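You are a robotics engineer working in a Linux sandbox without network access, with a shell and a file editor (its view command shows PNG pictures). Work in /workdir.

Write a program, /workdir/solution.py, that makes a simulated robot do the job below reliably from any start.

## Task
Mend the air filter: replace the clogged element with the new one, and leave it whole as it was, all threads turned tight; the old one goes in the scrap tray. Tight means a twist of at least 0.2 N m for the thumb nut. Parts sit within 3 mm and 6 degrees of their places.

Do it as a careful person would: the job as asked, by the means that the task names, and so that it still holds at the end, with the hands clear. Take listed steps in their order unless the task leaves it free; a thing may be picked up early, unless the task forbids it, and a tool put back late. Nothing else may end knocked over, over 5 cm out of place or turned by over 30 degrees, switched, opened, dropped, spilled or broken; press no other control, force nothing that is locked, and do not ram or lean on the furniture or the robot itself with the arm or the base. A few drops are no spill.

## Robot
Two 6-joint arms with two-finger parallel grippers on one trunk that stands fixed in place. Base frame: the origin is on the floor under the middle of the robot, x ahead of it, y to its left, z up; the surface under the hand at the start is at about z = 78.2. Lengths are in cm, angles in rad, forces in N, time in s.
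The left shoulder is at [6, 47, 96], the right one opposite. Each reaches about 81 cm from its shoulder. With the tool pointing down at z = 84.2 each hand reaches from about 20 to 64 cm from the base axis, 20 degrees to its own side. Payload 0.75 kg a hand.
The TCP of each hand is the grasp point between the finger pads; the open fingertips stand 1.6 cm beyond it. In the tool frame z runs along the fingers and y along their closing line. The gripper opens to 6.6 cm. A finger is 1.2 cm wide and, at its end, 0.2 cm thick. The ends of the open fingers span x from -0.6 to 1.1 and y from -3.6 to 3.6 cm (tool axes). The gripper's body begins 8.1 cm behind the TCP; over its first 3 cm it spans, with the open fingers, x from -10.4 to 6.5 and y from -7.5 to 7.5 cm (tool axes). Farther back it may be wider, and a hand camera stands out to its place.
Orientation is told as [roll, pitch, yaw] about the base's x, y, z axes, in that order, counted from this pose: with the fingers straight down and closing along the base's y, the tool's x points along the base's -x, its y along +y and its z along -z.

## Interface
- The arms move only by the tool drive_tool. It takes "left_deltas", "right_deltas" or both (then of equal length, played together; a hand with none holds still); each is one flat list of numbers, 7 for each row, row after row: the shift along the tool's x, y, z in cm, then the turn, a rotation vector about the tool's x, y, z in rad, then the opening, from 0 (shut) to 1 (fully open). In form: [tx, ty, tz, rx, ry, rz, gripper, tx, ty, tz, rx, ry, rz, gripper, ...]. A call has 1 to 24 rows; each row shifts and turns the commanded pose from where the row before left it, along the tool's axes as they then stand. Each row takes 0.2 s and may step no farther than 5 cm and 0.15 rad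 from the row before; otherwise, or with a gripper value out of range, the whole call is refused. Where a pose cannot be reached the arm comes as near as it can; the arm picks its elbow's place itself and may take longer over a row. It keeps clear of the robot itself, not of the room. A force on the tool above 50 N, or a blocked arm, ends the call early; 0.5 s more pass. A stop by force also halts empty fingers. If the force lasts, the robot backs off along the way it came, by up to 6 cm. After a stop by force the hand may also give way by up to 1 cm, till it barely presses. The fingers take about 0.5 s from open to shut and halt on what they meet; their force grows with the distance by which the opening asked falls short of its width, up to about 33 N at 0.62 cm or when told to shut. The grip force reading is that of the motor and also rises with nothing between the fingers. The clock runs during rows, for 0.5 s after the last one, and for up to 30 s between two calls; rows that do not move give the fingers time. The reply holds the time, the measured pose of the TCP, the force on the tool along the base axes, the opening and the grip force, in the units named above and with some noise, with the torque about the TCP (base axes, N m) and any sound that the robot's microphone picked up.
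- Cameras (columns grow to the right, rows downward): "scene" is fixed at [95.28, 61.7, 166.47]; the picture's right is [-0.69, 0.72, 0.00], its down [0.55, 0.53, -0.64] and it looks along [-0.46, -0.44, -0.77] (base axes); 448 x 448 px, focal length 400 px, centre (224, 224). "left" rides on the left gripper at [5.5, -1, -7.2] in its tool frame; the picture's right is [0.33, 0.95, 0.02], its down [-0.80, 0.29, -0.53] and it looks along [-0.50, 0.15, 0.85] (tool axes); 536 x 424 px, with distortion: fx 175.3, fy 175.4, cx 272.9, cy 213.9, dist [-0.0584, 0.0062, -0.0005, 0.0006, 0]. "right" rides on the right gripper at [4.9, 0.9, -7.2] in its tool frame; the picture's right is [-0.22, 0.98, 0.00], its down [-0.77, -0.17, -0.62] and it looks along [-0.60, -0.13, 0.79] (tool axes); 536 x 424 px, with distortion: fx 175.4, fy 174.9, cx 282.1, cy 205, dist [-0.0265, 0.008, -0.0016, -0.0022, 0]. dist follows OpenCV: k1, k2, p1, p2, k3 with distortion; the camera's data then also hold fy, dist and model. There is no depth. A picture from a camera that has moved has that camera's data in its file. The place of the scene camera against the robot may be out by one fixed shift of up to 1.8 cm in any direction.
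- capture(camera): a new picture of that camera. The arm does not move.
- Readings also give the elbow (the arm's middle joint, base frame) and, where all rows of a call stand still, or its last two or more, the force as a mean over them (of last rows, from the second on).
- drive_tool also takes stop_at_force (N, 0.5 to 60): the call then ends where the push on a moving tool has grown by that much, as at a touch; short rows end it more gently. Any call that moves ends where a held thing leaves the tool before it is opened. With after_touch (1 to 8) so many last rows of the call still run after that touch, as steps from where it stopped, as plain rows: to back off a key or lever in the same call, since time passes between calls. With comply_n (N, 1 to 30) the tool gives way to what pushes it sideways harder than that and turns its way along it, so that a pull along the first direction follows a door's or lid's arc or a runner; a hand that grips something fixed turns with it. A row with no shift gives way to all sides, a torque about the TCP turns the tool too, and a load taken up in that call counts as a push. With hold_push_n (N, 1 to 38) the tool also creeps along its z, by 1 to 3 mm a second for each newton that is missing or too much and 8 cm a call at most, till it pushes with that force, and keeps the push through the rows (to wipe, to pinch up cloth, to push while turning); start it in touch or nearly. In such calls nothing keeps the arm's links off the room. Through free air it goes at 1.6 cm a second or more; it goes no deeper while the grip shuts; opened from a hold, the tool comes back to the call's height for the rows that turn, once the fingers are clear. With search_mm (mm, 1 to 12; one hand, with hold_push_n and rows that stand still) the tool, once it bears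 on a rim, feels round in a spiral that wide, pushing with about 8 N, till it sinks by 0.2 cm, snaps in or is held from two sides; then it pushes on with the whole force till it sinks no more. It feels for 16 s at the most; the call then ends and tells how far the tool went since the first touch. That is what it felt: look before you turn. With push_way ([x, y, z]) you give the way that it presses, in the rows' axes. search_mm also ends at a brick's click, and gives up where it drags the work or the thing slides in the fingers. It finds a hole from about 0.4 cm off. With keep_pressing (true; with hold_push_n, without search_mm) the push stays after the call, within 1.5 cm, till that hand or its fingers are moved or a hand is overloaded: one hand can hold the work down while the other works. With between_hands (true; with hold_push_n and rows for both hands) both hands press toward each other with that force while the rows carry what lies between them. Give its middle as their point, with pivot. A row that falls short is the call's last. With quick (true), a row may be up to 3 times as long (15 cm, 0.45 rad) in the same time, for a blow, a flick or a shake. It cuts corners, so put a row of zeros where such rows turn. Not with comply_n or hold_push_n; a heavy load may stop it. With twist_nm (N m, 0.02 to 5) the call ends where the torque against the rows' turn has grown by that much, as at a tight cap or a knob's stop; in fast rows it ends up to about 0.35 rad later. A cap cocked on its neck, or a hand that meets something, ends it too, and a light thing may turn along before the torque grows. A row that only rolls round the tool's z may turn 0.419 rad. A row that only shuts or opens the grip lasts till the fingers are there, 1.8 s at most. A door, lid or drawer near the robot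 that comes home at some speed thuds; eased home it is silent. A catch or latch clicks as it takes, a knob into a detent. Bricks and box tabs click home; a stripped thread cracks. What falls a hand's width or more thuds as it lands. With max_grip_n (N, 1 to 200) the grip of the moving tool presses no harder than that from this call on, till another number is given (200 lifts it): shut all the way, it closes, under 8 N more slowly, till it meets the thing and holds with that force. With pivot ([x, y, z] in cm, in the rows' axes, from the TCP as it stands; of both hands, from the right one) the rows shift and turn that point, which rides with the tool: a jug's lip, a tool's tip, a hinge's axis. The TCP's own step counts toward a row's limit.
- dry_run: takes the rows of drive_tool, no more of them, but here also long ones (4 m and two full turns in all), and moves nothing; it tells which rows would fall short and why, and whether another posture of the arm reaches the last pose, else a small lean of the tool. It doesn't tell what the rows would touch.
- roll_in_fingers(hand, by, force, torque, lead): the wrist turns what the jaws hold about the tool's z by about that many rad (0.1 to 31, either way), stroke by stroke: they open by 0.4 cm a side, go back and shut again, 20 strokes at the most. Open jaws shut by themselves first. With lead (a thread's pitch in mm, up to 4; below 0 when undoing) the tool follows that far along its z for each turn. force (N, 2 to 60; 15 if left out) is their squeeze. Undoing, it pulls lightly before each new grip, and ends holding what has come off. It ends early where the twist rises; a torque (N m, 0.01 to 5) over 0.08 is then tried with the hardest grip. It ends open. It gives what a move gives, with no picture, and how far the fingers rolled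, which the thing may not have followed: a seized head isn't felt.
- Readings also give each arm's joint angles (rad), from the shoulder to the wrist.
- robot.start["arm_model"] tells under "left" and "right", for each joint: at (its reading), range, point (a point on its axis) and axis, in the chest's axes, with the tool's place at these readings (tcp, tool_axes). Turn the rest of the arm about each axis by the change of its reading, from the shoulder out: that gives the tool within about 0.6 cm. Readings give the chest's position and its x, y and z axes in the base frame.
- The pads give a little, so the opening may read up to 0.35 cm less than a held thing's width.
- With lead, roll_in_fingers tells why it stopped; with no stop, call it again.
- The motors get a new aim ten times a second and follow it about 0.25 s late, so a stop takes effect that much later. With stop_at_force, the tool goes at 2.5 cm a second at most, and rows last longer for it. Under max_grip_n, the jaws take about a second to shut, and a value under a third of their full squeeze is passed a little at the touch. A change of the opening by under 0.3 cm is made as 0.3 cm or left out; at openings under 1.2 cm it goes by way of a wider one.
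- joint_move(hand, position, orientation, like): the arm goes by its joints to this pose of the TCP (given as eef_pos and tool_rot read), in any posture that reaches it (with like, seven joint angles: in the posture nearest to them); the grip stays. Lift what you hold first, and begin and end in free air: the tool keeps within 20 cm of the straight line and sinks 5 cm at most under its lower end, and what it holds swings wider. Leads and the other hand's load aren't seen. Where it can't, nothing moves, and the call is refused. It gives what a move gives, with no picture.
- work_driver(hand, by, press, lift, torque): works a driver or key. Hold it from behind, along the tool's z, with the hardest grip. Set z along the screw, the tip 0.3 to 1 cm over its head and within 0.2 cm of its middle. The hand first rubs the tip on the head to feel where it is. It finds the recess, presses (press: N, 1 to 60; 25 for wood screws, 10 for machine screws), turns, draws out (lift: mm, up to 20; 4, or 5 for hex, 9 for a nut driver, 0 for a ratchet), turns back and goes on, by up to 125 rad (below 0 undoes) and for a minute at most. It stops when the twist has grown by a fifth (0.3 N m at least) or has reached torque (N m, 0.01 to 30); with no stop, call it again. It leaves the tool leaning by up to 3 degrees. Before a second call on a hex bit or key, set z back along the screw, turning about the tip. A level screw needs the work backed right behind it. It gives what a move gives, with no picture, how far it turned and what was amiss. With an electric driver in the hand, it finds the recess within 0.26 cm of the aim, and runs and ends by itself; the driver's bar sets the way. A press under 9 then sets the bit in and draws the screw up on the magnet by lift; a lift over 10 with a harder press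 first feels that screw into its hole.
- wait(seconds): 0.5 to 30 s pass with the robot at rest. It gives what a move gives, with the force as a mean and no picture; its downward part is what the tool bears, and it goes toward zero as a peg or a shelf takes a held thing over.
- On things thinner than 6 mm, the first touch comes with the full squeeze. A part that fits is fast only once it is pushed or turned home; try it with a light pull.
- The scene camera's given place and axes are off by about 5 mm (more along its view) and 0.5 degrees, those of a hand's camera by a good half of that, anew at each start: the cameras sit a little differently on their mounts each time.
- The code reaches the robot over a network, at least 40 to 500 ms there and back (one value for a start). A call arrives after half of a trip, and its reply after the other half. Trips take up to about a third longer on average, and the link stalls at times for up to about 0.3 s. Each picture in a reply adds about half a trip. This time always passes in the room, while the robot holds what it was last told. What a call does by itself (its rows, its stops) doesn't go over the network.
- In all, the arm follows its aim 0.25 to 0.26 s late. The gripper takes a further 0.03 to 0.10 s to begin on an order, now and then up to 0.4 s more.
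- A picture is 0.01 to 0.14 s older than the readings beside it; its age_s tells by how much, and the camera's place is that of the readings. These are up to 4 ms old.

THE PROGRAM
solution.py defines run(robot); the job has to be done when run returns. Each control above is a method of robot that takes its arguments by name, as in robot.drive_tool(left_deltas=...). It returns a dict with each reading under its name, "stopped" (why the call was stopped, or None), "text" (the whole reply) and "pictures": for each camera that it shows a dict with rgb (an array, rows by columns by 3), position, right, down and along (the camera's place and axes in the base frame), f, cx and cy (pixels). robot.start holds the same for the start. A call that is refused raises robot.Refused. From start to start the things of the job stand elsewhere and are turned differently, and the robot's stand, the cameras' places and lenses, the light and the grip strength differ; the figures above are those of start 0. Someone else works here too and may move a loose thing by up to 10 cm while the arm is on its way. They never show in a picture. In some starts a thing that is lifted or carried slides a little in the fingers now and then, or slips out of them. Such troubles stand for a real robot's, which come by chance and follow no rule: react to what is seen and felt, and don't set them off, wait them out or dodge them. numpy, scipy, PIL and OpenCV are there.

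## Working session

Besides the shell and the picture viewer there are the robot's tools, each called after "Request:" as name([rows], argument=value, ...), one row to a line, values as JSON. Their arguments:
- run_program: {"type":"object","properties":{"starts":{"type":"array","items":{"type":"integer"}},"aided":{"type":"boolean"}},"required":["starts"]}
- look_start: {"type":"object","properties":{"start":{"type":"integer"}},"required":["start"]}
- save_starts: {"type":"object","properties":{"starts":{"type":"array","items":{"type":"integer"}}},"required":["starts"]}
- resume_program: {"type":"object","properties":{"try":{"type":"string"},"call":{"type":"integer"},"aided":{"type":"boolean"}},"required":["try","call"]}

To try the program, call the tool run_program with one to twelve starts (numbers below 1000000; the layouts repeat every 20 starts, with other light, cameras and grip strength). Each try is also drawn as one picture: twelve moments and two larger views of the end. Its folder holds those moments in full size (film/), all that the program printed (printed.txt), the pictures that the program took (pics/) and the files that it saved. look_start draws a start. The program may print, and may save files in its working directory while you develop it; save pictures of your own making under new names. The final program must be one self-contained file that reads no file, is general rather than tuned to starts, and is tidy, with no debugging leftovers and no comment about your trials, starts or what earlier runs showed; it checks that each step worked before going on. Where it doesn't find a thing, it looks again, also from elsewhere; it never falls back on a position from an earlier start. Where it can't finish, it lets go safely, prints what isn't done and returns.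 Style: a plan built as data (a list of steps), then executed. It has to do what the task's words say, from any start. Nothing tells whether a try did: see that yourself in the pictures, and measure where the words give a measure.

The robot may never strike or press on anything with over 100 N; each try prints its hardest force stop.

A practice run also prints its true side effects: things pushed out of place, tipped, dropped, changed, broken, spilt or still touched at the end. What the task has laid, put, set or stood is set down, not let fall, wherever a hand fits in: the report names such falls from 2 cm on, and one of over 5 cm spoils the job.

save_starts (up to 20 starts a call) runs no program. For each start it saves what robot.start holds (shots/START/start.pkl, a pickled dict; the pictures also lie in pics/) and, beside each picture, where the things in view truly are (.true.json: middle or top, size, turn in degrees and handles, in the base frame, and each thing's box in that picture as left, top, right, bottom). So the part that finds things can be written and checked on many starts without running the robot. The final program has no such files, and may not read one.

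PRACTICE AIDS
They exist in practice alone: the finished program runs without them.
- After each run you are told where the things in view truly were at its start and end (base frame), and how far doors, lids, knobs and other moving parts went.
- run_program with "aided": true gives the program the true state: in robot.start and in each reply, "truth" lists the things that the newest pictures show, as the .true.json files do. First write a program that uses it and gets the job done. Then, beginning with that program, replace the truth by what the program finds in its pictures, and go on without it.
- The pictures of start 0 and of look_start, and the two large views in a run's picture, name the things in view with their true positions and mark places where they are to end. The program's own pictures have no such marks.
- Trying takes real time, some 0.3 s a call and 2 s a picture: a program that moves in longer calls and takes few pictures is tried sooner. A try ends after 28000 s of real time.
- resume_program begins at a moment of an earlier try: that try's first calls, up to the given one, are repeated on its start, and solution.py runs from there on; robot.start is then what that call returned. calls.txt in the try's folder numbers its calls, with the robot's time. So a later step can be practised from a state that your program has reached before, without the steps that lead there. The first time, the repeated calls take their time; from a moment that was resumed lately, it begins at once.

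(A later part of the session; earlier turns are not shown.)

```bash
cd /workdir && cat src/d_bench.py src/b_view.py; cat dev/rp.py dev/ed.py dev/final.py
```

```text
# ---------------------------------------------------------------- the bench top

CELL = 0.125
MAP_CORNER = np.array([18.0, -56.0])
MAP_SHAPE = (896, 496)
ROUGH_BENCH_HEIGHT = 78.2


class Bench:
    """A map of the bench top, whose pattern tells where pictures were truly taken."""

    def __init__(self):
        self.height = ROUGH_BENCH_HEIGHT
        self.cells = np.stack(np.meshgrid(np.arange(MAP_SHAPE[1]), np.arange(MAP_SHAPE[0])), -1)
        self.tones = np.zeros(MAP_SHAPE + (3,), np.float32)
        self.bare = np.zeros(MAP_SHAPE, bool)

    def points(self, cells, above=0.0):
        flat = MAP_CORNER + CELL * np.asarray(cells, float)
        return np.concatenate([flat, np.full_like(flat[..., :1], self.height + above)], -1)

    @staticmethod
    def cells_of(points):
        return (np.asarray(points)[..., :2] - MAP_CORNER) / CELL

    def from_above(self, view):
        """The view's colours laid onto the map, and the cells that it covers."""
        reach = 1.5 * (view.eye[2] - self.height) + 2
        near = norm(self.cells - self.cells_of(view.eye)) < reach / CELL
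        pixels = np.full(MAP_SHAPE + (2,), -9, np.float32)
        pixels[near] = view.project(self.points(self.cells[near]))
        clear = cv2.erode(view.clear, disc(4))
        return (cv2.remap(view.image, pixels, None, cv2.INTER_LINEAR),
                cv2.remap(clear, pixels, None, cv2.INTER_NEAREST))

    def texture(self, view):
        colours, covered = self.from_above(view)
        weight = covered.astype(np.float32)

        def smooth(values, width):
            return (cv2.GaussianBlur(values * weight, (0, 0), width)
                    / (cv2.GaussianBlur(weight, (0, 0), width) + 1e-4))

        grey = np.log(colours.mean(2) + 10)
        detail = smooth(grey, 0.9) - smooth(grey, 5)
        detail /= np.sqrt(smooth(detail ** 2, 8) + 0.015 ** 2)
        return np.clip(128 + 45 * detail * weight, 0, 255).astype(np.uint8), cv2.erode(covered, disc(7))

    @staticmethod
    def track(source, target, cells, levels):
        if cells is None or len(cells) == 0:
            return np.zeros((0, 2)), np.zeros((0, 2))
        found, ok, error = cv2.calcOpticalFlowPyrLK(source, target, cells, None, winSize=(19, 19), maxLevel=levels)
        good = (ok.ravel() > 0) & (error.ravel() < 20)
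        return cells[good, 0], found[good, 0]

    def survey(self, views, arms):
        """Match the views with each other, calibrate the arms by them and draw the map."""
        def sights(i, j, a, b):
            return i, j, views[i].directions(self.points(a)), views[j].directions(self.points(b))

        features = [cv2.SIFT_create(700).detectAndCompute(*self.texture(view)) for view in views]
        pairs = []
        for i, j in itertools.combinations(range(len(views)), 2):
            if min(len(features[i][0]), len(features[j][0])) < 16:
                continue
            matches = [a for a, b in cv2.BFMatcher().knnMatch(features[i][1], features[j][1], k=2)
                       if a.distance < 0.75 * b.distance]
            if len(matches) < 16:
                continue
            a = np.array([features[i][0][m.queryIdx].pt for m in matches])
            b = np.array([features[j][0][m.trainIdx].pt for m in matches])
            flat = (cv2.findHomography(a, b, cv2.RANSAC, 2.0)[1].ravel() > 0) & (norm(a - b) < 10 / CELL)
            if flat.sum() > 15:
                pairs.append(sights(i, j, a[flat], b[flat]))
        if len(pairs) < 2 * len(views):
            raise Failure('the bench shows too little pattern to calibrate the arms')
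        self.adjust(views, pairs, 0.15)
        textures = [self.texture(view) for view in views]
        fine = []
        for i, j, _, _ in pairs:
            corners = cv2.goodFeaturesToTrack(textures[i][0], 250, 0.05, 10, blockSize=9,
                                              mask=textures[i][1] * textures[j][1])
            fine.append(sights(i, j, *self.track(textures[i][0], textures[j][0], corners, 1)))
        self.adjust(views, fine, 0.04)
        linked = [views[k] for k in sorted({k for pair in pairs for k in pair[:2]})]
        self.calibrate(linked, arms)
        for view in views:
            matched = view.pose
            view.arm.place_view(view)
            if view in linked and norm(gap(matched, view.pose)[:3]) < 0.3:
                view.pose = matched
        self.draw(views)

    def adjust(self, views, pairs, noise):
        """Shift and turn the cameras until matched sights meet on the bench top."""
        count = len(views)
        origins = np.array([view.eye for view in views])
        heights = np.tile([0, 0, 1.0, 0, 0, 0], count)
        for stage in range(9):
            drift = np.c_[[view.eye for view in views] - origins, np.zeros((count, 3))].ravel()
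            normal = np.eye(6 * count) + 1e6 * np.outer(heights, heights)
            slope = normal @ drift
            for i, j, *sights in pairs:
                spots, derivatives = [], []
                for view, local, sign in zip((views[i], views[j]), sights, (1, -1)):
                    rays = local @ view.pose[:3, :3].T
                    rays *= (self.height - view.eye[2]) / rays[:, 2:]
                    slide = np.zeros((len(rays), 2, 3))
                    slide[:, :, :2], slide[:, :, 2] = np.eye(2), -rays[:, :2] / rays[:, 2:]
                    spots.append((view.eye + rays)[:, :2])
                    derivatives += [sign * slide, sign * np.cross(rays[:, None], slide)]
                miss = spots[0] - spots[1]
                weight = 1 / noise / (1 + (norm(miss) / (noise * (1 + 20 * 0.4 ** stage))) ** 2)
                rows = (np.concatenate(derivatives, 2) * weight[:, None, None]).reshape(-1, 12)
                index = np.r_[6 * i:6 * i + 6, 6 * j:6 * j + 6]
                normal[np.ix_(index, index)] += rows.T @ rows
                slope[index] += rows.T @ (miss * weight[:, None]).ravel()
            for view, step in zip(views, -np.linalg.solve(normal, slope).reshape(count, 6)):
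                view.pose = nudged(view.pose, step)

    def calibrate(self, views, arms):
        """Fit joint offsets and camera mounts, and tie the map to the base frame."""
        spread = np.r_[np.tile(np.repeat([0.05, 1.5, 0.3, 0.006, 0.015], [6, 3, 3, 3, 2]), 2), 3, 3, 3, 0.1, 0.1]
        middle = np.array([40.0, 0.0, self.height])
        matched = [view.pose for view in views]
        reads = [view.told @ inverse(view.arm.told_mount) for view in views]

        def misses(x, weights):
            values = x * spread
            for arm, v in zip(arms, values[:34].reshape(2, 17)):
                arm.offsets, arm.shift, arm.flex = v[:6], v[6:9], v[15:]
                arm.mount = nudged(arm.told_mount, v[9:15])
            swivel, out = rot_z(values[37]), []
            for view, camera, read in zip(views, matched, reads):
                view.pose = pose(middle + values[34:37] + (1 + values[38]) * swivel @ (camera[:3, 3] - middle),
                                 swivel @ camera[:3, :3])
                tool = view.arm.corrected(read, view.joints)
                out.append(np.r_[gap(view.pose, tool @ view.arm.mount) / np.repeat([0.02, 0.0006], 3),
                                 (tool[:3, 3] - read[:3, 3]) / 1.0])
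            return np.r_[(np.array(out) * weights[:, None]).ravel(), x]

        x, weights = np.zeros(len(spread)), np.ones(len(views))
        for _ in range(3):
            x = least_squares(misses, x, args=(weights,), method='lm', max_nfev=400).x
            errors = norm(misses(x, np.ones(len(views)))[:-len(x)].reshape(-1, 9)[:, :6])
            weights = 1 / np.hypot(1, errors / (2 * np.median(errors) + 1)) ** 2
        if np.median(errors) > 12:
            raise Failure('the arms could not be calibrated')
        self.height += x[36] * spread[36]
        self.errors = errors  #DEV

    def draw(self, views):
        """The map: its colours, and where the views agree on a bare, flat top."""
        textures = [self.texture(view) for view in views]
        details = [(image.astype(np.int16) - 128) * covered for image, covered in textures]
        covers = [covered for _, covered in textures]
        weights = np.array(covers, np.float32)
        for _ in range(3):
            total, agreeing = sum(detail * weight for detail, weight in zip(details, weights)), 0
            for detail, weight, covered in zip(details, weights, covers):
                agreement = likeness(detail.astype(np.float32), total - detail * weight, 4) * covered
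                weight[:] = np.clip(agreement, 0.05, 1) ** 4 * covered
                agreeing += agreement > 0.75
        self.bare = (agreeing >= 3) & (agreeing >= 0.4 * sum(covers))
        for weight, covered in zip(weights, covers):
            weight += 0.1 * covered
        weights = weights[..., None]
        for _ in range(4):
            tones = sum(self.tones_in(view)[0] * w for view, w in zip(views, weights)) / (weights.sum(0) + 1e-9)
            self.tones = tones - np.median(tones[self.bare], 0)

    def tones_in(self, view):
        """The view on the map as red-green, green-blue and lightness, freed of its colour cast."""
        colours, covered = self.from_above(view)
        red, green, blue = np.log(colours + 8).transpose(2, 0, 1)
        tones = np.dstack([red - green, green - blue, (red + green + blue) / 3])
        common = self.bare & (covered > 0)
        if common.any():
            tones -= np.median((tones - self.tones)[common], 0)
        return tones, covered.astype(np.float32)

    def votes(self, views, measure, above):
        """Per cell, the mean measure of what the views show that far above the bench."""
        total = np.zeros(MAP_SHAPE + (2,), np.float32)
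        for view in views:
            tones, covered = self.tones_in(view)
            shrink = 1 - above / (view.eye[2] - self.height)
            total += cv2.warpAffine(np.dstack([measure(tones) * covered, covered]),
                                    np.c_[shrink * np.eye(2), (1 - shrink) * self.cells_of(view.eye)],
                                    MAP_SHAPE[::-1])
        return total[..., 0] / (total[..., 1] + 0.5)

    def changed(self, tones):
        """A measure of how much a view differs from the map."""
        return np.clip(norm(cv2.GaussianBlur(tones - self.tones, (0, 0), 1.0)) / 0.25 - 0.3, 0, 1)


def likeness(a, b, width):
    """Local correlation of two patterns that vary about zero."""
    def smooth(values):
        return cv2.GaussianBlur(values, (0, 0), width)
    return smooth(a * b) / np.sqrt(smooth(a * a) * smooth(b * b) + 1e-12)


# ---------------------------------------------------------------- pictures

# Convex pieces of one finger in tool axes, with y counted outward from its pad.
FINGER = [np.array(piece) for piece in (
    [(-0.6, 0.15, 1.75), (0.7, 0.0, 1.75), (0.7, 0.25, 1.75), (2.3, 0.45, -3.95), (2.3, 2.1, -3.95),
     (-1.85, 0.4, -4.45), (-1.85, 2.0, -4.45)],
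    [(2.4, 0.3, -4.2), (2.85, 0.2, -4.7), (2.85, 2.35, -4.7), (2.4, 2.35, -4.2), (3.1, 2.3, -5.6),
     (2.3, 0.4, -8.1), (2.3, 2.8, -8.1), (-1.2, 0.4, -8.1), (-1.2, 2.8, -8.1), (-1.85, 0.4, -4.45)])]


class View:
    """A picture with its camera; a hand's view also knows its arm's state."""

    def __init__(self, picture):
        self.rgb = np.ascontiguousarray(picture['rgb'])
        self.image = cv2.GaussianBlur(self.rgb.astype(np.float32), (0, 0), 0.6)
        self.focal = np.array([picture['f'], picture.get('fy', picture['f'])])
        self.centre = np.array([picture['cx'], picture['cy']]) - 0.5
        self.lens = np.array(picture.get('dist', np.zeros(5)), float)[:4]
        axes = np.array([picture['right'], picture['down'], picture['along']]).T
        self.told = pose(picture['position'], Rotation.from_matrix(axes).as_matrix())
        self.pose = self.told.copy()
        self.clear = np.ones(self.rgb.shape[:2], np.uint8)
        self.arm = self.joints = self.tool = self.opening = None

    @property
    def eye(self):
        return self.pose[:3, 3]

    def contrast(self):
        """Per pixel, the doubled direction of the colour gradient, of length up to one."""
        dx, dy = (cv2.Sobel(self.image, cv2.CV_32F, *order) / 8 for order in ((1, 0), (0, 1)))
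        xx, xy, yy = (dx * dx).sum(2), (dx * dy).sum(2), (dy * dy).sum(2)
        faint = (3 + 0.04 * self.image.mean(2)) ** 2
        return np.dstack([xx - yy, 2 * xy]) * (self.clear / (xx + yy + faint))[..., None]

    def directions(self, points):
        return unit(apply(inverse(self.pose), points))

    def pixels_of(self, local):
        depth = np.maximum(local[..., 2], np.hypot(local[..., 0], local[..., 1]) / 5 + 1e-6)
        x, y = local[..., 0] / depth, local[..., 1] / depth
        k1, k2, p1, p2 = self.lens
        r = np.minimum(x * x + y * y, 4.5)
        swell = 1 + k1 * r + k2 * r * r
        bent = np.stack([x * swell + 2 * p1 * x * y + p2 * (r + 2 * x * x),
                         y * swell + p1 * (r + 2 * y * y) + 2 * p2 * x * y], -1)
        return np.where(local[..., 2:] > 0, bent * self.focal + self.centre, -1e3)

    def project(self, points):
        return self.pixels_of(apply(inverse(self.pose), points))

    def sees(self, pixels):
        return sample(self.clear, pixels, cv2.INTER_NEAREST) > 0

    def mask(self, corners):
        """Leave out what the convex body with these corners covers."""
        shares = np.linspace(0, 1, 6)[:, None, None, None]
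        points = (corners[:, None] * shares + corners[None] * (1 - shares)).reshape(-1, 3)
        local = apply(inverse(self.pose), points)
        outline = self.pixels_of(local[local[:, 2] > 0.05]).round().astype(np.int32)
        covered = np.zeros_like(self.clear)
        covered[[0, -1]] = covered[:, [0, -1]] = 1
        if len(outline):
            cv2.fillConvexPoly(covered, cv2.convexHull(outline), 1)
        self.clear = self.clear * (1 - cv2.dilate(covered, disc(3)))

    def without(self, bodies):
        """A copy of the view with these convex bodies left out."""
        rest = copy.copy(self)
        for corners in bodies:
            rest.mask(corners)
        rest.contrast = self.contrast * rest.clear[..., None]
        return rest


def disc(radius):
    size = 2 * int(round(radius)) + 1
    return cv2.getStructuringElement(cv2.MORPH_ELLIPSE, (size, size))


def sample(image, pixels, mode=cv2.INTER_LINEAR):
    """The image's values at an array of pixels of any shape; zero outside."""
    count = pixels.size // 2
    grid = np.zeros((count // 1024 + 1, 1024, 2), np.float32)
    grid.reshape(-1, 2)[:count] = pixels.reshape(-1, 2)
    values = cv2.remap(image, grid, None, mode).reshape((-1,) + image.shape[2:])
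    return values[:count].reshape(pixels.shape[:-1] + image.shape[2:])


# offline replay of an unlogged (final build) run from its pics/: joints come from IK
import sys,json,pickle,numpy as np
sys.path[:0]=['/workdir','/workdir/dev']
from PIL import Image
import solution as S
from pp import caps
np.set_printoptions(precision=2,suppress=True,linewidth=200)
class R: pass
def view(j,f):
    p=json.load(open(f[:-3]+'json'));p['rgb']=np.array(Image.open(f).convert('RGB'))
    a=j.arms['right' in f];v=S.View(p);v.tool=v.told@S.inverse(a.told_mount)
    v.arm,v.joints,v.opening=a,a.solve(v.tool),6.6;a.place_view(v);return v
def job(d):
    r=R();r.start=pickle.load(open('shots/%s/start.pkl'%d.split('start')[1],'rb'))
    j=S.Job(r);C=caps(d)[0];n=0
    while 'left' in C[n][2]: n+=1
    vs=[view(j,c[2]) for c in C[:2*n]]
    b=S.Bench();b.survey(vs,j.arms);j.scene=S.Scene(b,vs);j.planner=S.Planner(j.scene)
    return j,C,vs
def views(j,C,a,b): return [view(j,c[2]) for c in C if a<=c[0]<=b]
def sub(f,a,b,c=1):
    import glob
    f=glob.glob('/workdir/src/'+f+'_*.py')[0] if len(f)==1 else f
    s=open(f).read(); assert a in s,(f,a); open(f,'w').write(s.replace(a,b) if c==0 else s.replace(a,b,c))
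def cut(f,a,b,new):
    import glob
    f=glob.glob('/workdir/src/'+f+'_*.py')[0] if len(f)==1 else f
    s=open(f).read();i=s.index(a);j=s.index(b,i+1) if b else len(s);open(f,'w').write(s[:i]+new+s[j:])
import glob,re,ast,collections
s='\n\n\n'.join(open(f).read().strip('\n') for f in sorted(glob.glob('/workdir/src/*.py')))+'\n'
s=''.join(l for l in s.splitlines(True) if '#DEV' not in l)
s=re.sub(r'\n{4,}','\n\n\n',s)
open('/workdir/solution.py','w').write(s)
t=ast.parse(s)
words=collections.Counter(re.findall(r'[A-Za-z_]\w*',re.sub(r'""".*?"""|#[^\n]*','',s,flags=re.S)))
defs={n.name for n in ast.walk(t) if isinstance(n,(ast.FunctionDef,ast.ClassDef))}
st={n.id for n in ast.walk(t) if isinstance(n,ast.Name) and isinstance(n.ctx,ast.Store)}
print('once',[w for w in defs|st if words[w]==1])
sa={n.attr for n in ast.walk(t) if isinstance(n,ast.Attribute) and isinstance(n.ctx,ast.Store)}
la={n.attr for n in ast.walk(t) if isinstance(n,ast.Attribute) and isinstance(n.ctx,ast.Load)}
print('attrs never read',sa-la)
for f in ast.walk(t):
    if isinstance(f,ast.FunctionDef):
        S={n.id for n in ast.walk(f) if isinstance(n,ast.Name) and isinstance(n.ctx,ast.Store)}|{a.arg for a in f.args.args}
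        L={n.id for n in ast.walk(f) if isinstance(n,ast.Name) and isinstance(n.ctx,ast.Load)}
        if S-L-{'_'}: print('unused in',f.name,S-L-{'_'})
import builtins
allS=st|defs|{a.arg for n in ast.walk(t) if isinstance(n,ast.arguments) for a in n.args+[x for x in (n.vararg,n.kwarg) if x]}|{(a.asname or a.name) for n in ast.walk(t) if isinstance(n,(ast.Import,ast.ImportFrom)) for a in n.names}
print('undefined',{n.id for n in ast.walk(t) if isinstance(n,ast.Name)}-allS-set(dir(builtins)))
print(len(s.splitlines()),'lines; long:',[(i+1,len(l)) for i,l in enumerate(s.splitlines()) if len(l)>120])
print([l for l in s.splitlines() if re.search(r'truth|open\(|pickle|note\(',l)])
```

```bash
cd /workdir && cat src/i_hand.py src/h_plan.py
```

```text
# ---------------------------------------------------------------- handling

SURVEY = [  # x, y toward the arm's side, z, lean and spin of the poses that map the bench
    (33, 22, 106, 0.25, 0.3), (44, 14, 106, 0.3, -0.9), (49, 10, 100, 0.5, 0.0),
    (44, 2, 101, 0.45, 1.0), (38, -4, 101, 0.4, -0.5), (33, 4, 101, 0.0, 1.9),
    (34, 10, 100, 0.0, 0.4), (34, 10, 100, 0.0, -1.6), (27, 14, 101, -0.35, 0.0)]
OUTSKIRTS = [(36, -38), (56, -38), (63, -14), (63, 12), (63, 28), (34, 30)]
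REST = (26, 38, 110)
CARRYING_GRIP = 14
GUARD = dict(speed=2.5, stop_at_force=25)


class Handler:
    """Looks at parts, and takes and puts them, with one arm at work and the other at rest."""

    def __init__(self, robot):
        self.robot = robot
        self.arms = [Arm(robot, 'left'), Arm(robot, 'right')]
        self.arm = self.scene = self.planner = None
        self.held = self.grip = self.width = None       # the load, its pose in the tool and the opening

    # moving
    @staticmethod
    def rest_pose(arm):
        point = np.multiply(REST, [1, arm.side, 1])
        return pose(point, hand_axes(arm.heading_to(point), 0.2))

    def use(self, arm):
        if self.arm not in (arm, None):
            self.travel(self.rest_pose(self.arm))
        self.arm = arm

    def travel(self, goal):
        load = ([self.held], self.held.rims(self.grip)) if self.held else ()
        for tool in self.planner.route(self.arm, goal, *load):
            self.check(self.arm.swing_to(tool))

    def check(self, stopped):
        """After a move: the load is still there, and nothing was in the way."""
        part = self.held
        if part:
            part.pose = self.arm.pose @ self.grip
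            if self.arm.opening < 0.45 * self.width:
                self.held = None
                self.scene.let_fall(part)
                raise Failure(f'the {part.name} slipped out of the fingers')
        if stopped:
            self.planner.snags.append((self.arm, self.arm.joints))
            raise Failure(f'the {self.arm.name} arm stopped: {stopped}')

    # looking
    def tour(self):
        """Pictures of the whole bench."""
        views = []
        self.use(None)
        for arm in self.arms:
            arm.swing_to(self.rest_pose(arm))
        for arm in self.arms:
            for x, y, z, lean, spin in SURVEY:
                point = (x, arm.side * y, z)
                tool = pose(point, hand_axes(arm.heading_to(point), lean, -arm.side * spin))
                if np.isfinite(arm.strain(tool)):
                    arm.swing_to(tool)
                    arm.set_grip(FULL_OPENING)
                    views.append(arm.photo())
            arm.swing_to(self.rest_pose(arm))
        return views

    def look(self, point, distance, spins=(-1.2, 1.2)):
        """Pictures of a point from several sides."""
        plans = {arm: [self.planner.viewpoint(arm, point, distance, spin, self.held) for spin in spins]
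                 for arm in ([self.arm] if self.held else self.arms)}
        self.use(min(plans, key=lambda arm: np.mean([min(cost, 9) for cost, _ in plans[arm]]) - 2 * (arm is self.arm)))
        views = []
        for cost, tool in plans[self.arm][::1 if self.arm.joints[5] < 0 else -1]:
            if np.isfinite(cost):
                self.travel(tool)
                self.check(self.arm.set_grip(0 if self.held else FULL_OPENING))
                views.append(self.arm.photo())
                if self.held:
                    views[-1].mask(self.held.rims(self.held.pose))
        return views

    def inspect(self, part, any_way_up=False):
        """Look closely at where a part is thought to be; tells whether it is there."""
        top = self.scene.base if self.scene.on_stud(part) else part
        point = np.r_[part.middle[:2], top.rims(top.pose)[:, 2].max()]
        return self.scene.refit(part, self.look(point, 5), any_way_up)

    def find(self, part, in_doubt=False):
        """Look for a part where it was, and search for it; in doubt, the search elsewhere comes first."""
        before = part.pose

        def still_there():
            part.pose = before
            return before is not None and self.inspect(part)

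        if in_doubt and before is not None and not self.scene.on_stud(part):
            found = self.search(part, elsewhere=True) or still_there()
        else:
            found = still_there() or self.search(part)
        if not found:
            raise DeadEnd(f'the {part.name} is nowhere to be seen')

    def search(self, part, elsewhere=False):
        """Look for a part on top of the filter, round about its last place, then all over the bench."""
        scene = self.scene
        last, mounted = None if part.pose is None else part.middle, scene.on_stud(part)
        if part.squat:
            part.pose = pose(np.r_[scene.on_axis(0)[:2], scene.support(part, scene.on_axis(0))])
            if self.inspect(part, True):
                return True
        for where in ('nearby', 'all over', 'outskirts'):
            if where == 'nearby' and last is not None:
                views = self.look(np.r_[last[:2], scene.bench.height], 19, (-2.3, -0.8, 0.8, 2.3))
            else:
                views = self.tour()
            for x, y in OUTSKIRTS if where == 'outskirts' else ():
                views += self.look(np.array([x, y, scene.bench.height]), 15, (-1.6, 0, 1.6))
            if mounted and scene.search_filter(views) and part.pose is not None and self.inspect(part):
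                return True
            if part is not scene.base:
                for part.pose in scene.candidates(part, views, None if where == 'outskirts' else last):
                    if not (elsewhere and norm(part.middle - last) < 2) and self.inspect(part, part.squat):
                        return True
                part.pose = None
        return False

    def watch_load(self):
        """See how the load sits in the fingers; glass is turned to show against other backgrounds."""
        part, arm, views = self.held, self.arm, []
        spin = arm.joints_for(arm.aim)[5]
        for back in (0.7, 0.35, 0) if part.glassy else (0,):
            if part.glassy:
                self.check(arm.roll_to(spin - np.copysign(back, spin), 1.0))
            views.append(arm.photo())
        tool = arm.pose
        for view in views:
            view.pose = views[-1].pose
        part.pose = tool @ self.grip
        found = self.scene.refit_held(part, views, tool)
        if found is not None:
            note('regrip', inverse(part.pose) @ found)  #DEV
            part.pose, self.grip = found, inverse(tool) @ found
        return views[-1]

    # taking
    def shut_on(self, part, force):
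        self.check(self.arm.set_grip(0, max_grip_n=force))
        if not -0.8 < self.arm.opening - 2 * part.hold[0] < 0.5:
            raise Failure(f'the fingers missed the {part.name}')

    def approach(self, part, tool, rise, opening=None):
        """Bring the open fingers round a part, making sure on the way that it is still there."""
        arm, before = self.arm, part.middle
        self.travel(shifted(tool, rise * UP))
        self.check(arm.set_grip(opening or self.planner.opening_for(part)))
        if not self.scene.refit(part, [arm.photo()]):
            raise Failure(f'the {part.name} is not where it was')
        tool = shifted(tool, part.middle - before)
        arm.steer(PINCH, apply(tool, PINCH), 0.2)
        self.close_in(tool, 0.1, **GUARD)

    def close_in(self, tool, within, **options):
        """Come down to a pose and centre the fingers there; that may cost some height again."""
        self.check(self.arm.descend(tool[2, 3], **options))
        self.arm.steer(PINCH, apply(tool, PINCH), within)
        self.check(self.arm.descend(tool[2, 3], **options))

    def take(self, part, tool):
        arm, rise = self.arm, self.planner.rise(part, self.scene.on_stud(part))
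        self.approach(part, tool, rise)
        self.shut_on(part, CARRYING_GRIP)
        self.scene.refit(part, [arm.photo()])
        if part.reversible and part.pose[:3, 2] @ (apply(tool, PINCH) - part.middle) < 0:
            part.pose = part.flipped(part.pose)
        self.lift(part, rise)

    def take_anyhow(self, part, tool, opening):
        """Take a part in a makeshift grip; the fingers' gap tells how it has swung round in them."""
        arm, rise = self.arm, self.planner.rise(part, False)
        self.approach(part, tool, rise, opening)
        self.check(arm.set_grip(0, max_grip_n=CARRYING_GRIP))
        if arm.opening < 0.8:
            raise Failure(f'the fingers missed the {part.name}')
        across, lying = arm.pose[:3, 1], shifted(part.pose, -part.middle)
        swing = min(np.linspace(-1.5, 1.5, 61),
                    key=lambda a: abs(np.ptp(part.rims(lying) @ rot_z(-a) @ across) - arm.opening) + 0.3 * abs(a))
        part.pose = pose(part.middle + across * (across @ (arm.pose[:3, 3] - part.middle)), rot_z(swing)) @ lying
        note('anyhow', pose([opening, arm.opening, swing]))  #DEV
        self.lift(part, rise)

    def lift(self, part, rise):
        self.held, self.grip, self.width = part, inverse(self.arm.pose) @ part.pose, self.arm.opening
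        self.check(self.arm.move_by(rise * UP, speed=4))
        self.watch_load()

    # putting
    def release(self, rise):
        part, arm = self.held, self.arm
        self.check(arm.relax())
        self.held = None
        self.check(arm.set_grip(max(self.planner.opening_for(part), arm.opening + 1)))
        self.check(arm.move_by(rise * UP, speed=6))

    def tool_for(self, at):
        """The nearest pose of the tool that gives the load this place and axis."""
        tool = self.arm.pose
        axes = turn_onto((tool @ self.grip)[:3, 2], at[:3, 2]) @ tool[:3, :3]
        return pose(at[:3, 3] - axes @ self.grip[:3, 3], axes)

    def lower(self, level, gates=(), axis=None):
        """Lower the load till it rests on something; returns how far that is above the level.

        The steps are short at the gates, and a look shows that it has passed them rather than
        swung in the fingers.  With an axis, each step centres its bore on that.
        """
        part, arm = self.held, self.arm
        lows = [np.inf] * 3 + [part.lowest]
        while (lows[-1] > level - 0.15 and lows[-2] > level + 0.12
               and lows[-4] - lows[-1] > 0.12 and arm.pose[2, 3] - arm.aim[2, 3] < 1.5):
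            ahead = [gate for gate in gates if gate < lows[-1] + 0.3]
            step = np.clip(lows[-1] - max([level] + ahead) - 0.9, 0.3, 2.5)
            bore = part.bores[0, 1] * UP * bool(ahead)
            miss = np.zeros(3) if axis is None else axis - apply(part.pose, bore)
            self.check(arm.follow([shifted(arm.swayed(apply(self.grip, bore), 0.6 * miss), -step * UP)], **GUARD))
            if ahead and ahead[0] > part.lowest + 0.3 and not part.glassy:
                self.watch_load()
                if part.tilt > 0.2:
                    break
            lows.append(part.lowest)
            note('step', pose(miss * [1, 1, 0] + (lows[-1] - level) * UP), arm.reading[arm.name + '_ft_force'][2])  #DEV
        return lows[-1] - level

    def set_down(self, tool):
        """Stand the load where it would be with the tool in this pose."""
        part, rise, at = self.held, self.planner.rise(self.held, False), tool @ self.grip
        self.travel(shifted(tool, rise * UP))
        self.watch_load()
        self.check(self.arm.reach(self.tool_for(shifted(at, UP)), **GUARD))
        self.lower(part.rims(at)[:, 2].min())
        note('down', part.pose, part.lowest - part.rims(at)[:, 2].min())  #DEV
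        self.release(rise)

    def thread_on(self, tool):
        """Lower the load over the stud, lifting it and trying a little aside where it catches."""
        part, arm, scene = self.held, self.arm, self.scene
        rise, foot = self.planner.rise(part, True), scene.on_axis(0)
        self.travel(shifted(tool, rise * UP))
        if not scene.refit_filter([self.watch_load()]):
            self.find(scene.base)
            self.travel(shifted(tool, scene.on_axis(rise) - foot))
            self.watch_load()
        height = part.rest + rise
        for count in range(6):
            self.check(arm.reach(self.tool_for(pose(scene.on_axis(height))), **GUARD))
            aside = 0.06 * np.sqrt(count) * rot_z(2.4 * count)[:, 0]
            short = self.lower(foot[2] + part.rest, foot[2] + part.gates, scene.on_axis(0) + aside)
            note(part.name, part.pose, short, 'seated %d' % count)  #DEV
            if short < 0.2:
                return self.release(rise)
            height = part.rest + short + 1.3
            self.check(arm.relax() or arm.move_by(1.5 * UP, speed=4))
            scene.refit_filter([arm.photo() if part.glassy else self.watch_load()])
        raise Failure(f'the {part.name} does not go over the stud')


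# ---------------------------------------------------------------- choosing poses and paths

BODY = np.array([(x, y, z) for x in np.linspace(-10.4, 6.5, 7) for y in np.linspace(-7.5, 7.5, 6) for z in (-8.1, -13)]
                + [(x, y, -6.5) for x in (4, 6.5) for y in (-2, 2)])
FINGER_EDGES = np.array([(x + wider * share, y + thicker * share, TIP - 6 * share)
                         for share in (0, 0.2, 0.4, 0.7, 1.0) for x, wider in ((-0.6, -1.3), (0.7, 2.0))
                         for y, thicker in ((0, 0.4), (0.3, 2.0))])
ARM_RADIUS = 4.0
STAND_FRONT, STAND_TOP = 15.0, 92.0         # of the robot's own stand
TRAVEL_HEIGHT = 15.0                        # of fingertips and load: above the filter


def lean_of(tool):
    return angle_between(tool[:3, 2], -UP)


class Planner:
    """Rates and picks poses of the hands; a cost is infinite where a pose can't be taken."""

    def __init__(self, scene):
        self.scene = scene
        self.snags = []                     # arms and their joint angles where moves were stopped

    def clearances(self, arm, q, opening, ignore=(), load=np.zeros((0, 3))):
        """For the bench, the stand and each thing, its distances from the loaded fingers and from the arm."""
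        elbow, wrist, tool = arm.chain(q + arm.joint_errors(q))
        fingers = FINGER_EDGES + [0, opening / 2, 0]
        fine = np.vstack([fingers, fingers * [1, -1, 1], load])
        links = np.linspace(wrist, elbow, 8)
        points = np.vstack([apply(tool, fine), apply(tool, BODY), links]) + arm.shift
        x, _, z = points.T
        distances = np.array([z - self.scene.bench.height, np.maximum(x - STAND_FRONT, z - STAND_TOP)]
                             + [thing.distance(points) for thing in self.scene.things() if thing not in ignore])
        distances[:, -len(links):] -= ARM_RADIUS
        return distances[:, :len(fine)].min(1), distances[:, len(fine):].min(1)

    def cost(self, arm, tool, rise=0.0, opening=FULL_OPENING, ignore=()):
        """The cost of coming straight down by `rise` to this pose."""
        strain = arm.strain(tool)
        if np.isfinite(strain):
            strain = max(strain, arm.strain(shifted(tool, rise * UP)))
        q = arm.joints_for(tool)
        if not np.isfinite(strain) or abs(q[5]) > MAX_SPIN - 0.2:
            return np.inf
        fingers, body = self.clearances(arm, q, opening, ignore)
        if fingers.min() < 0.1 or body.min() < 0.6:
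            return np.inf
        strain += sum(2 * max(0, 1 - norm(q - there) / 0.6) for snagged, there in self.snags if snagged is arm)
        return strain + np.maximum(1 - fingers[1:] / 1.5, 0).sum() + 2 * np.maximum(1 - body / 3, 0).sum()

    def rise(self, part, threaded):
        """How far a part is lifted to be free."""
        return self.scene.base.height - part.seat + 1.3 if threaded else max(part.height, 3.5) + 0.5

    @staticmethod
    def opening_for(part):
        return min(FULL_OPENING, 2 * part.hold[0] + 2.2 * part.hold[0] / part.radius)

    def pinching(self, part, point, hand, opening):
        """The pose that pinches a point of a part, and how far it is raised to keep the tips off the ground."""
        tool, tips = pose(point - hand @ PINCH, hand), FINGER_EDGES[:4] + [0, opening / 2, 0]
        floor = max(part.lowest, self.scene.bench.height - 0.1) + 0.25
        short = max(0, floor - apply(tool, np.vstack([tips, tips * [1, -1, 1]]))[:, 2].min())
        return shifted(tool, short * UP), short

    def grasps(self, arm, part):
        """For each pitch of the hand against the part's axis: cost, tool pose, and the part in its axes."""
        axis, rise = part.pose[:3, 2], self.rise(part, self.scene.on_stud(part))
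        frame = rot_z(np.arctan2(axis[1], axis[0])) @ rot_y(part.tilt)
        frames = [frame, frame @ rot_y(np.pi)] if part.reversible else [frame]
        for axes, pitch in itertools.product(frames, np.linspace(-np.pi, np.pi, 40, endpoint=False)):
            at, options = pose(part.middle - axes[:, 2] * part.height / 2, axes), []
            for heading in np.linspace(0, 2 * np.pi, 24 if part.tilt < 0.3 else 48, endpoint=False):
                hand = axes @ hand_axes(heading, pitch)
                if lean_of(pose(axes=hand)) < 1.15 and abs(hand[2, 1]) < (0.25 if part.squat else 0.65):
                    tool, short = self.pinching(part, apply(at, part.hold[1] * UP), hand, 2 * part.hold[0])
                    cost = self.cost(arm, tool, rise, self.opening_for(part), [part])
                    options.append((cost + 3 * short + 4 * abs(hand[2, 1]) + lean_of(tool) ** 2, tool))
            cost, tool = min(options, key=first, default=(np.inf, None))
            if np.isfinite(cost):
                yield cost, tool, inverse(tool) @ at

    def any_grasp(self, arm, part):
        """Cost, tool pose and opening that bring a part between the fingers, however it lies."""
        options, rims = [(np.inf, None, None)], part.rims(part.pose) - part.middle
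        for heading, lean, spin in itertools.product(np.arange(0, 2 * np.pi, 0.175), np.linspace(-1.2, 1.2, 17),
                                                     (0, -0.35, 0.35)):
            hand = hand_axes(heading, lean, spin)
            width = 2 * abs(rims @ hand[:, 1]).max()
            opening = min(width + 1.2, FULL_OPENING)
            tool, short = self.pinching(part, part.middle, hand, opening)
            if width < FULL_OPENING - 0.4 and short < 0.7:
                cost = self.cost(arm, tool, self.rise(part, False), opening, [part])
                askew = abs(np.sin(2 * angle_between(hand[:, 1], part.pose[:3, 2])))
                options.append((cost + 3 * short + askew + 4 * abs(hand[2, 1]) + lean ** 2, tool, opening))
        return min(options, key=first)

    def placement(self, arm, part, grip, spot, threaded=False, tilts=(0.0,)):
        """Cost and pose of the tool for setting a part, held with this grip, down on a spot."""
        best, rise, opening = (np.inf, None), self.rise(part, threaded), self.opening_for(part)
        by_its_ends = abs(grip[1, 2]) > 0.8
        pitch = 0.4 if by_its_ends else np.arctan2(-grip[0, 2], -grip[2, 2])
        for tilt in tilts:
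            lean = pitch - np.sign(pitch) * tilt
            if abs(lean) > 1.2 or 5 * tilt > best[0]:
                continue
            for heading in np.linspace(0, 2 * np.pi, 24, endpoint=False):
                tool = pose(axes=hand_axes(heading, lean))
                at = tool @ grip
                tool[:3, 3] = spot - np.r_[apply(at, part.height / 2 * UP)[:2], part.rims(at)[:, 2].min()]
                cost = self.cost(arm, shifted(tool, 0.2 * UP), rise, opening, [part]) + 5 * tilt + lean ** 2
                if tilt > 0.5 and np.isfinite(cost):
                    regrasp = pose(tool[:3, 3], hand_axes(heading, -0.8 * np.sign(pitch)))
                    cost += min(4, self.cost(arm, shifted(regrasp, UP), rise, opening, [part]))
                best = min(best, (cost + 0.02 * abs(arm.joints_for(tool)[5]), tool), key=first)
        return best

    def free_spots(self, part, arms):
        """A few bare places with room for a part, handy for these arms and apart from the rest."""
        scene = self.scene
        spots = scene.spots[::8, ::8]
        room = scene.room[::8, ::8] - part.radius
        costs = 0.03 * norm(spots - scene.on_axis(0))
        for thing in scene.things():
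            if isinstance(thing, Block):
                room = np.minimum(room, thing.distance(spots) - part.radius)
                costs += 0.2 * np.maximum(0, 0.4 * thing.boxes[:, 4].max() - thing.distance(spots))
            elif thing is not part:
                apart = norm((spots - thing.middle)[..., :2]) - thing.radius - part.radius
                room = np.minimum(room, apart - 1)
                costs += 0.15 * np.maximum(0, 4 + 0.3 * thing.height - apart)
        costs += np.where(room > 0.3, 0.5 * np.maximum(0, 2.5 - room), np.inf)
        for arm in arms:
            costs += 0.12 * np.maximum(0, norm((spots - arm.shoulder)[..., :2]) - 54)
        for _ in range(4):
            index = np.unravel_index(costs.argmin(), costs.shape)
            if np.isfinite(costs[index]):
                yield costs[index], spots[index]
            costs[norm(spots - spots[index]) < 6] = np.inf

    def viewpoint(self, arm, point, distance, spin, load=None):
        """Cost and pose of the tool for looking at a point from about this distance, past its load."""
        options = []
        past = np.array([4.0, 0.0, load.height]) if load else np.zeros(3)
        for lean, farther, aside in itertools.product((0, 0.3, 0.6, 0.9, 1.15), (0, 4, 9), (0, -0.5, 0.5)):
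            axes = hand_axes(arm.heading_to(point), lean, spin + aside)
            tool = pose(point - axes @ (past + (distance + farther) * UP), axes)
            cost = self.cost(arm, shifted(tool, -UP), 1.0, ignore=[load])
            options.append((cost + lean + 0.12 * farther + 0.5 * abs(aside), tool))
        return min(options, key=first)

    @staticmethod
    def raised(arm, tool, height):
        """The pose lifted to at least this height, and drawn in or leant as far as that takes."""
        heading = rot_z(arm.heading_to(tool[:3, 3]))
        for back, lean in sorted(itertools.product(range(0, 24, 2), (0, 0.25, 0.5)), key=lambda o: o[0] + 40 * o[1]):
            above = nudged(tool, np.r_[max(0, height - tool[2, 3]) * UP - back * heading[:, 0], -lean * heading[:, 1]])
            if np.isfinite(arm.strain(above)):
                return above
        return tool

    def route(self, arm, goal, ignore=(), load=np.zeros((0, 3))):
        """Poses to swing through to the goal: as low as keeps clear of everything."""
        start, routes = arm.pose, []
        below = -min((np.vstack([load, TIP * UP]) @ tool[2, :3]).min() for tool in (start, goal))
        near = norm((goal - start)[:2, 3]) < 6
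        for more in (-99, 0, 4, 8, 12)[0 if near else 1:]:
            height = self.scene.bench.height + TRAVEL_HEIGHT + below + more
            poses = [self.raised(arm, tool, height) for tool in (start, goal) if tool[2, 3] < height - 0.5] + [goal]
            joints = [arm.joints] + [arm.joints_for(tool) for tool in poses]
            least = np.inf
            for a, b in zip(joints, joints[1:]):
                for q in np.linspace(a, b, int(norm((b - a) * [30, 30, 20, 10, 10, 6])) + 2):
                    least = min(least, np.min(self.clearances(arm, q, arm.opening, ignore, load)))
            routes.append((min(least, 2.0) - 0.1 * len(routes), poses))
            if least > 2:
                break
        return max(routes, key=first)[1]
```

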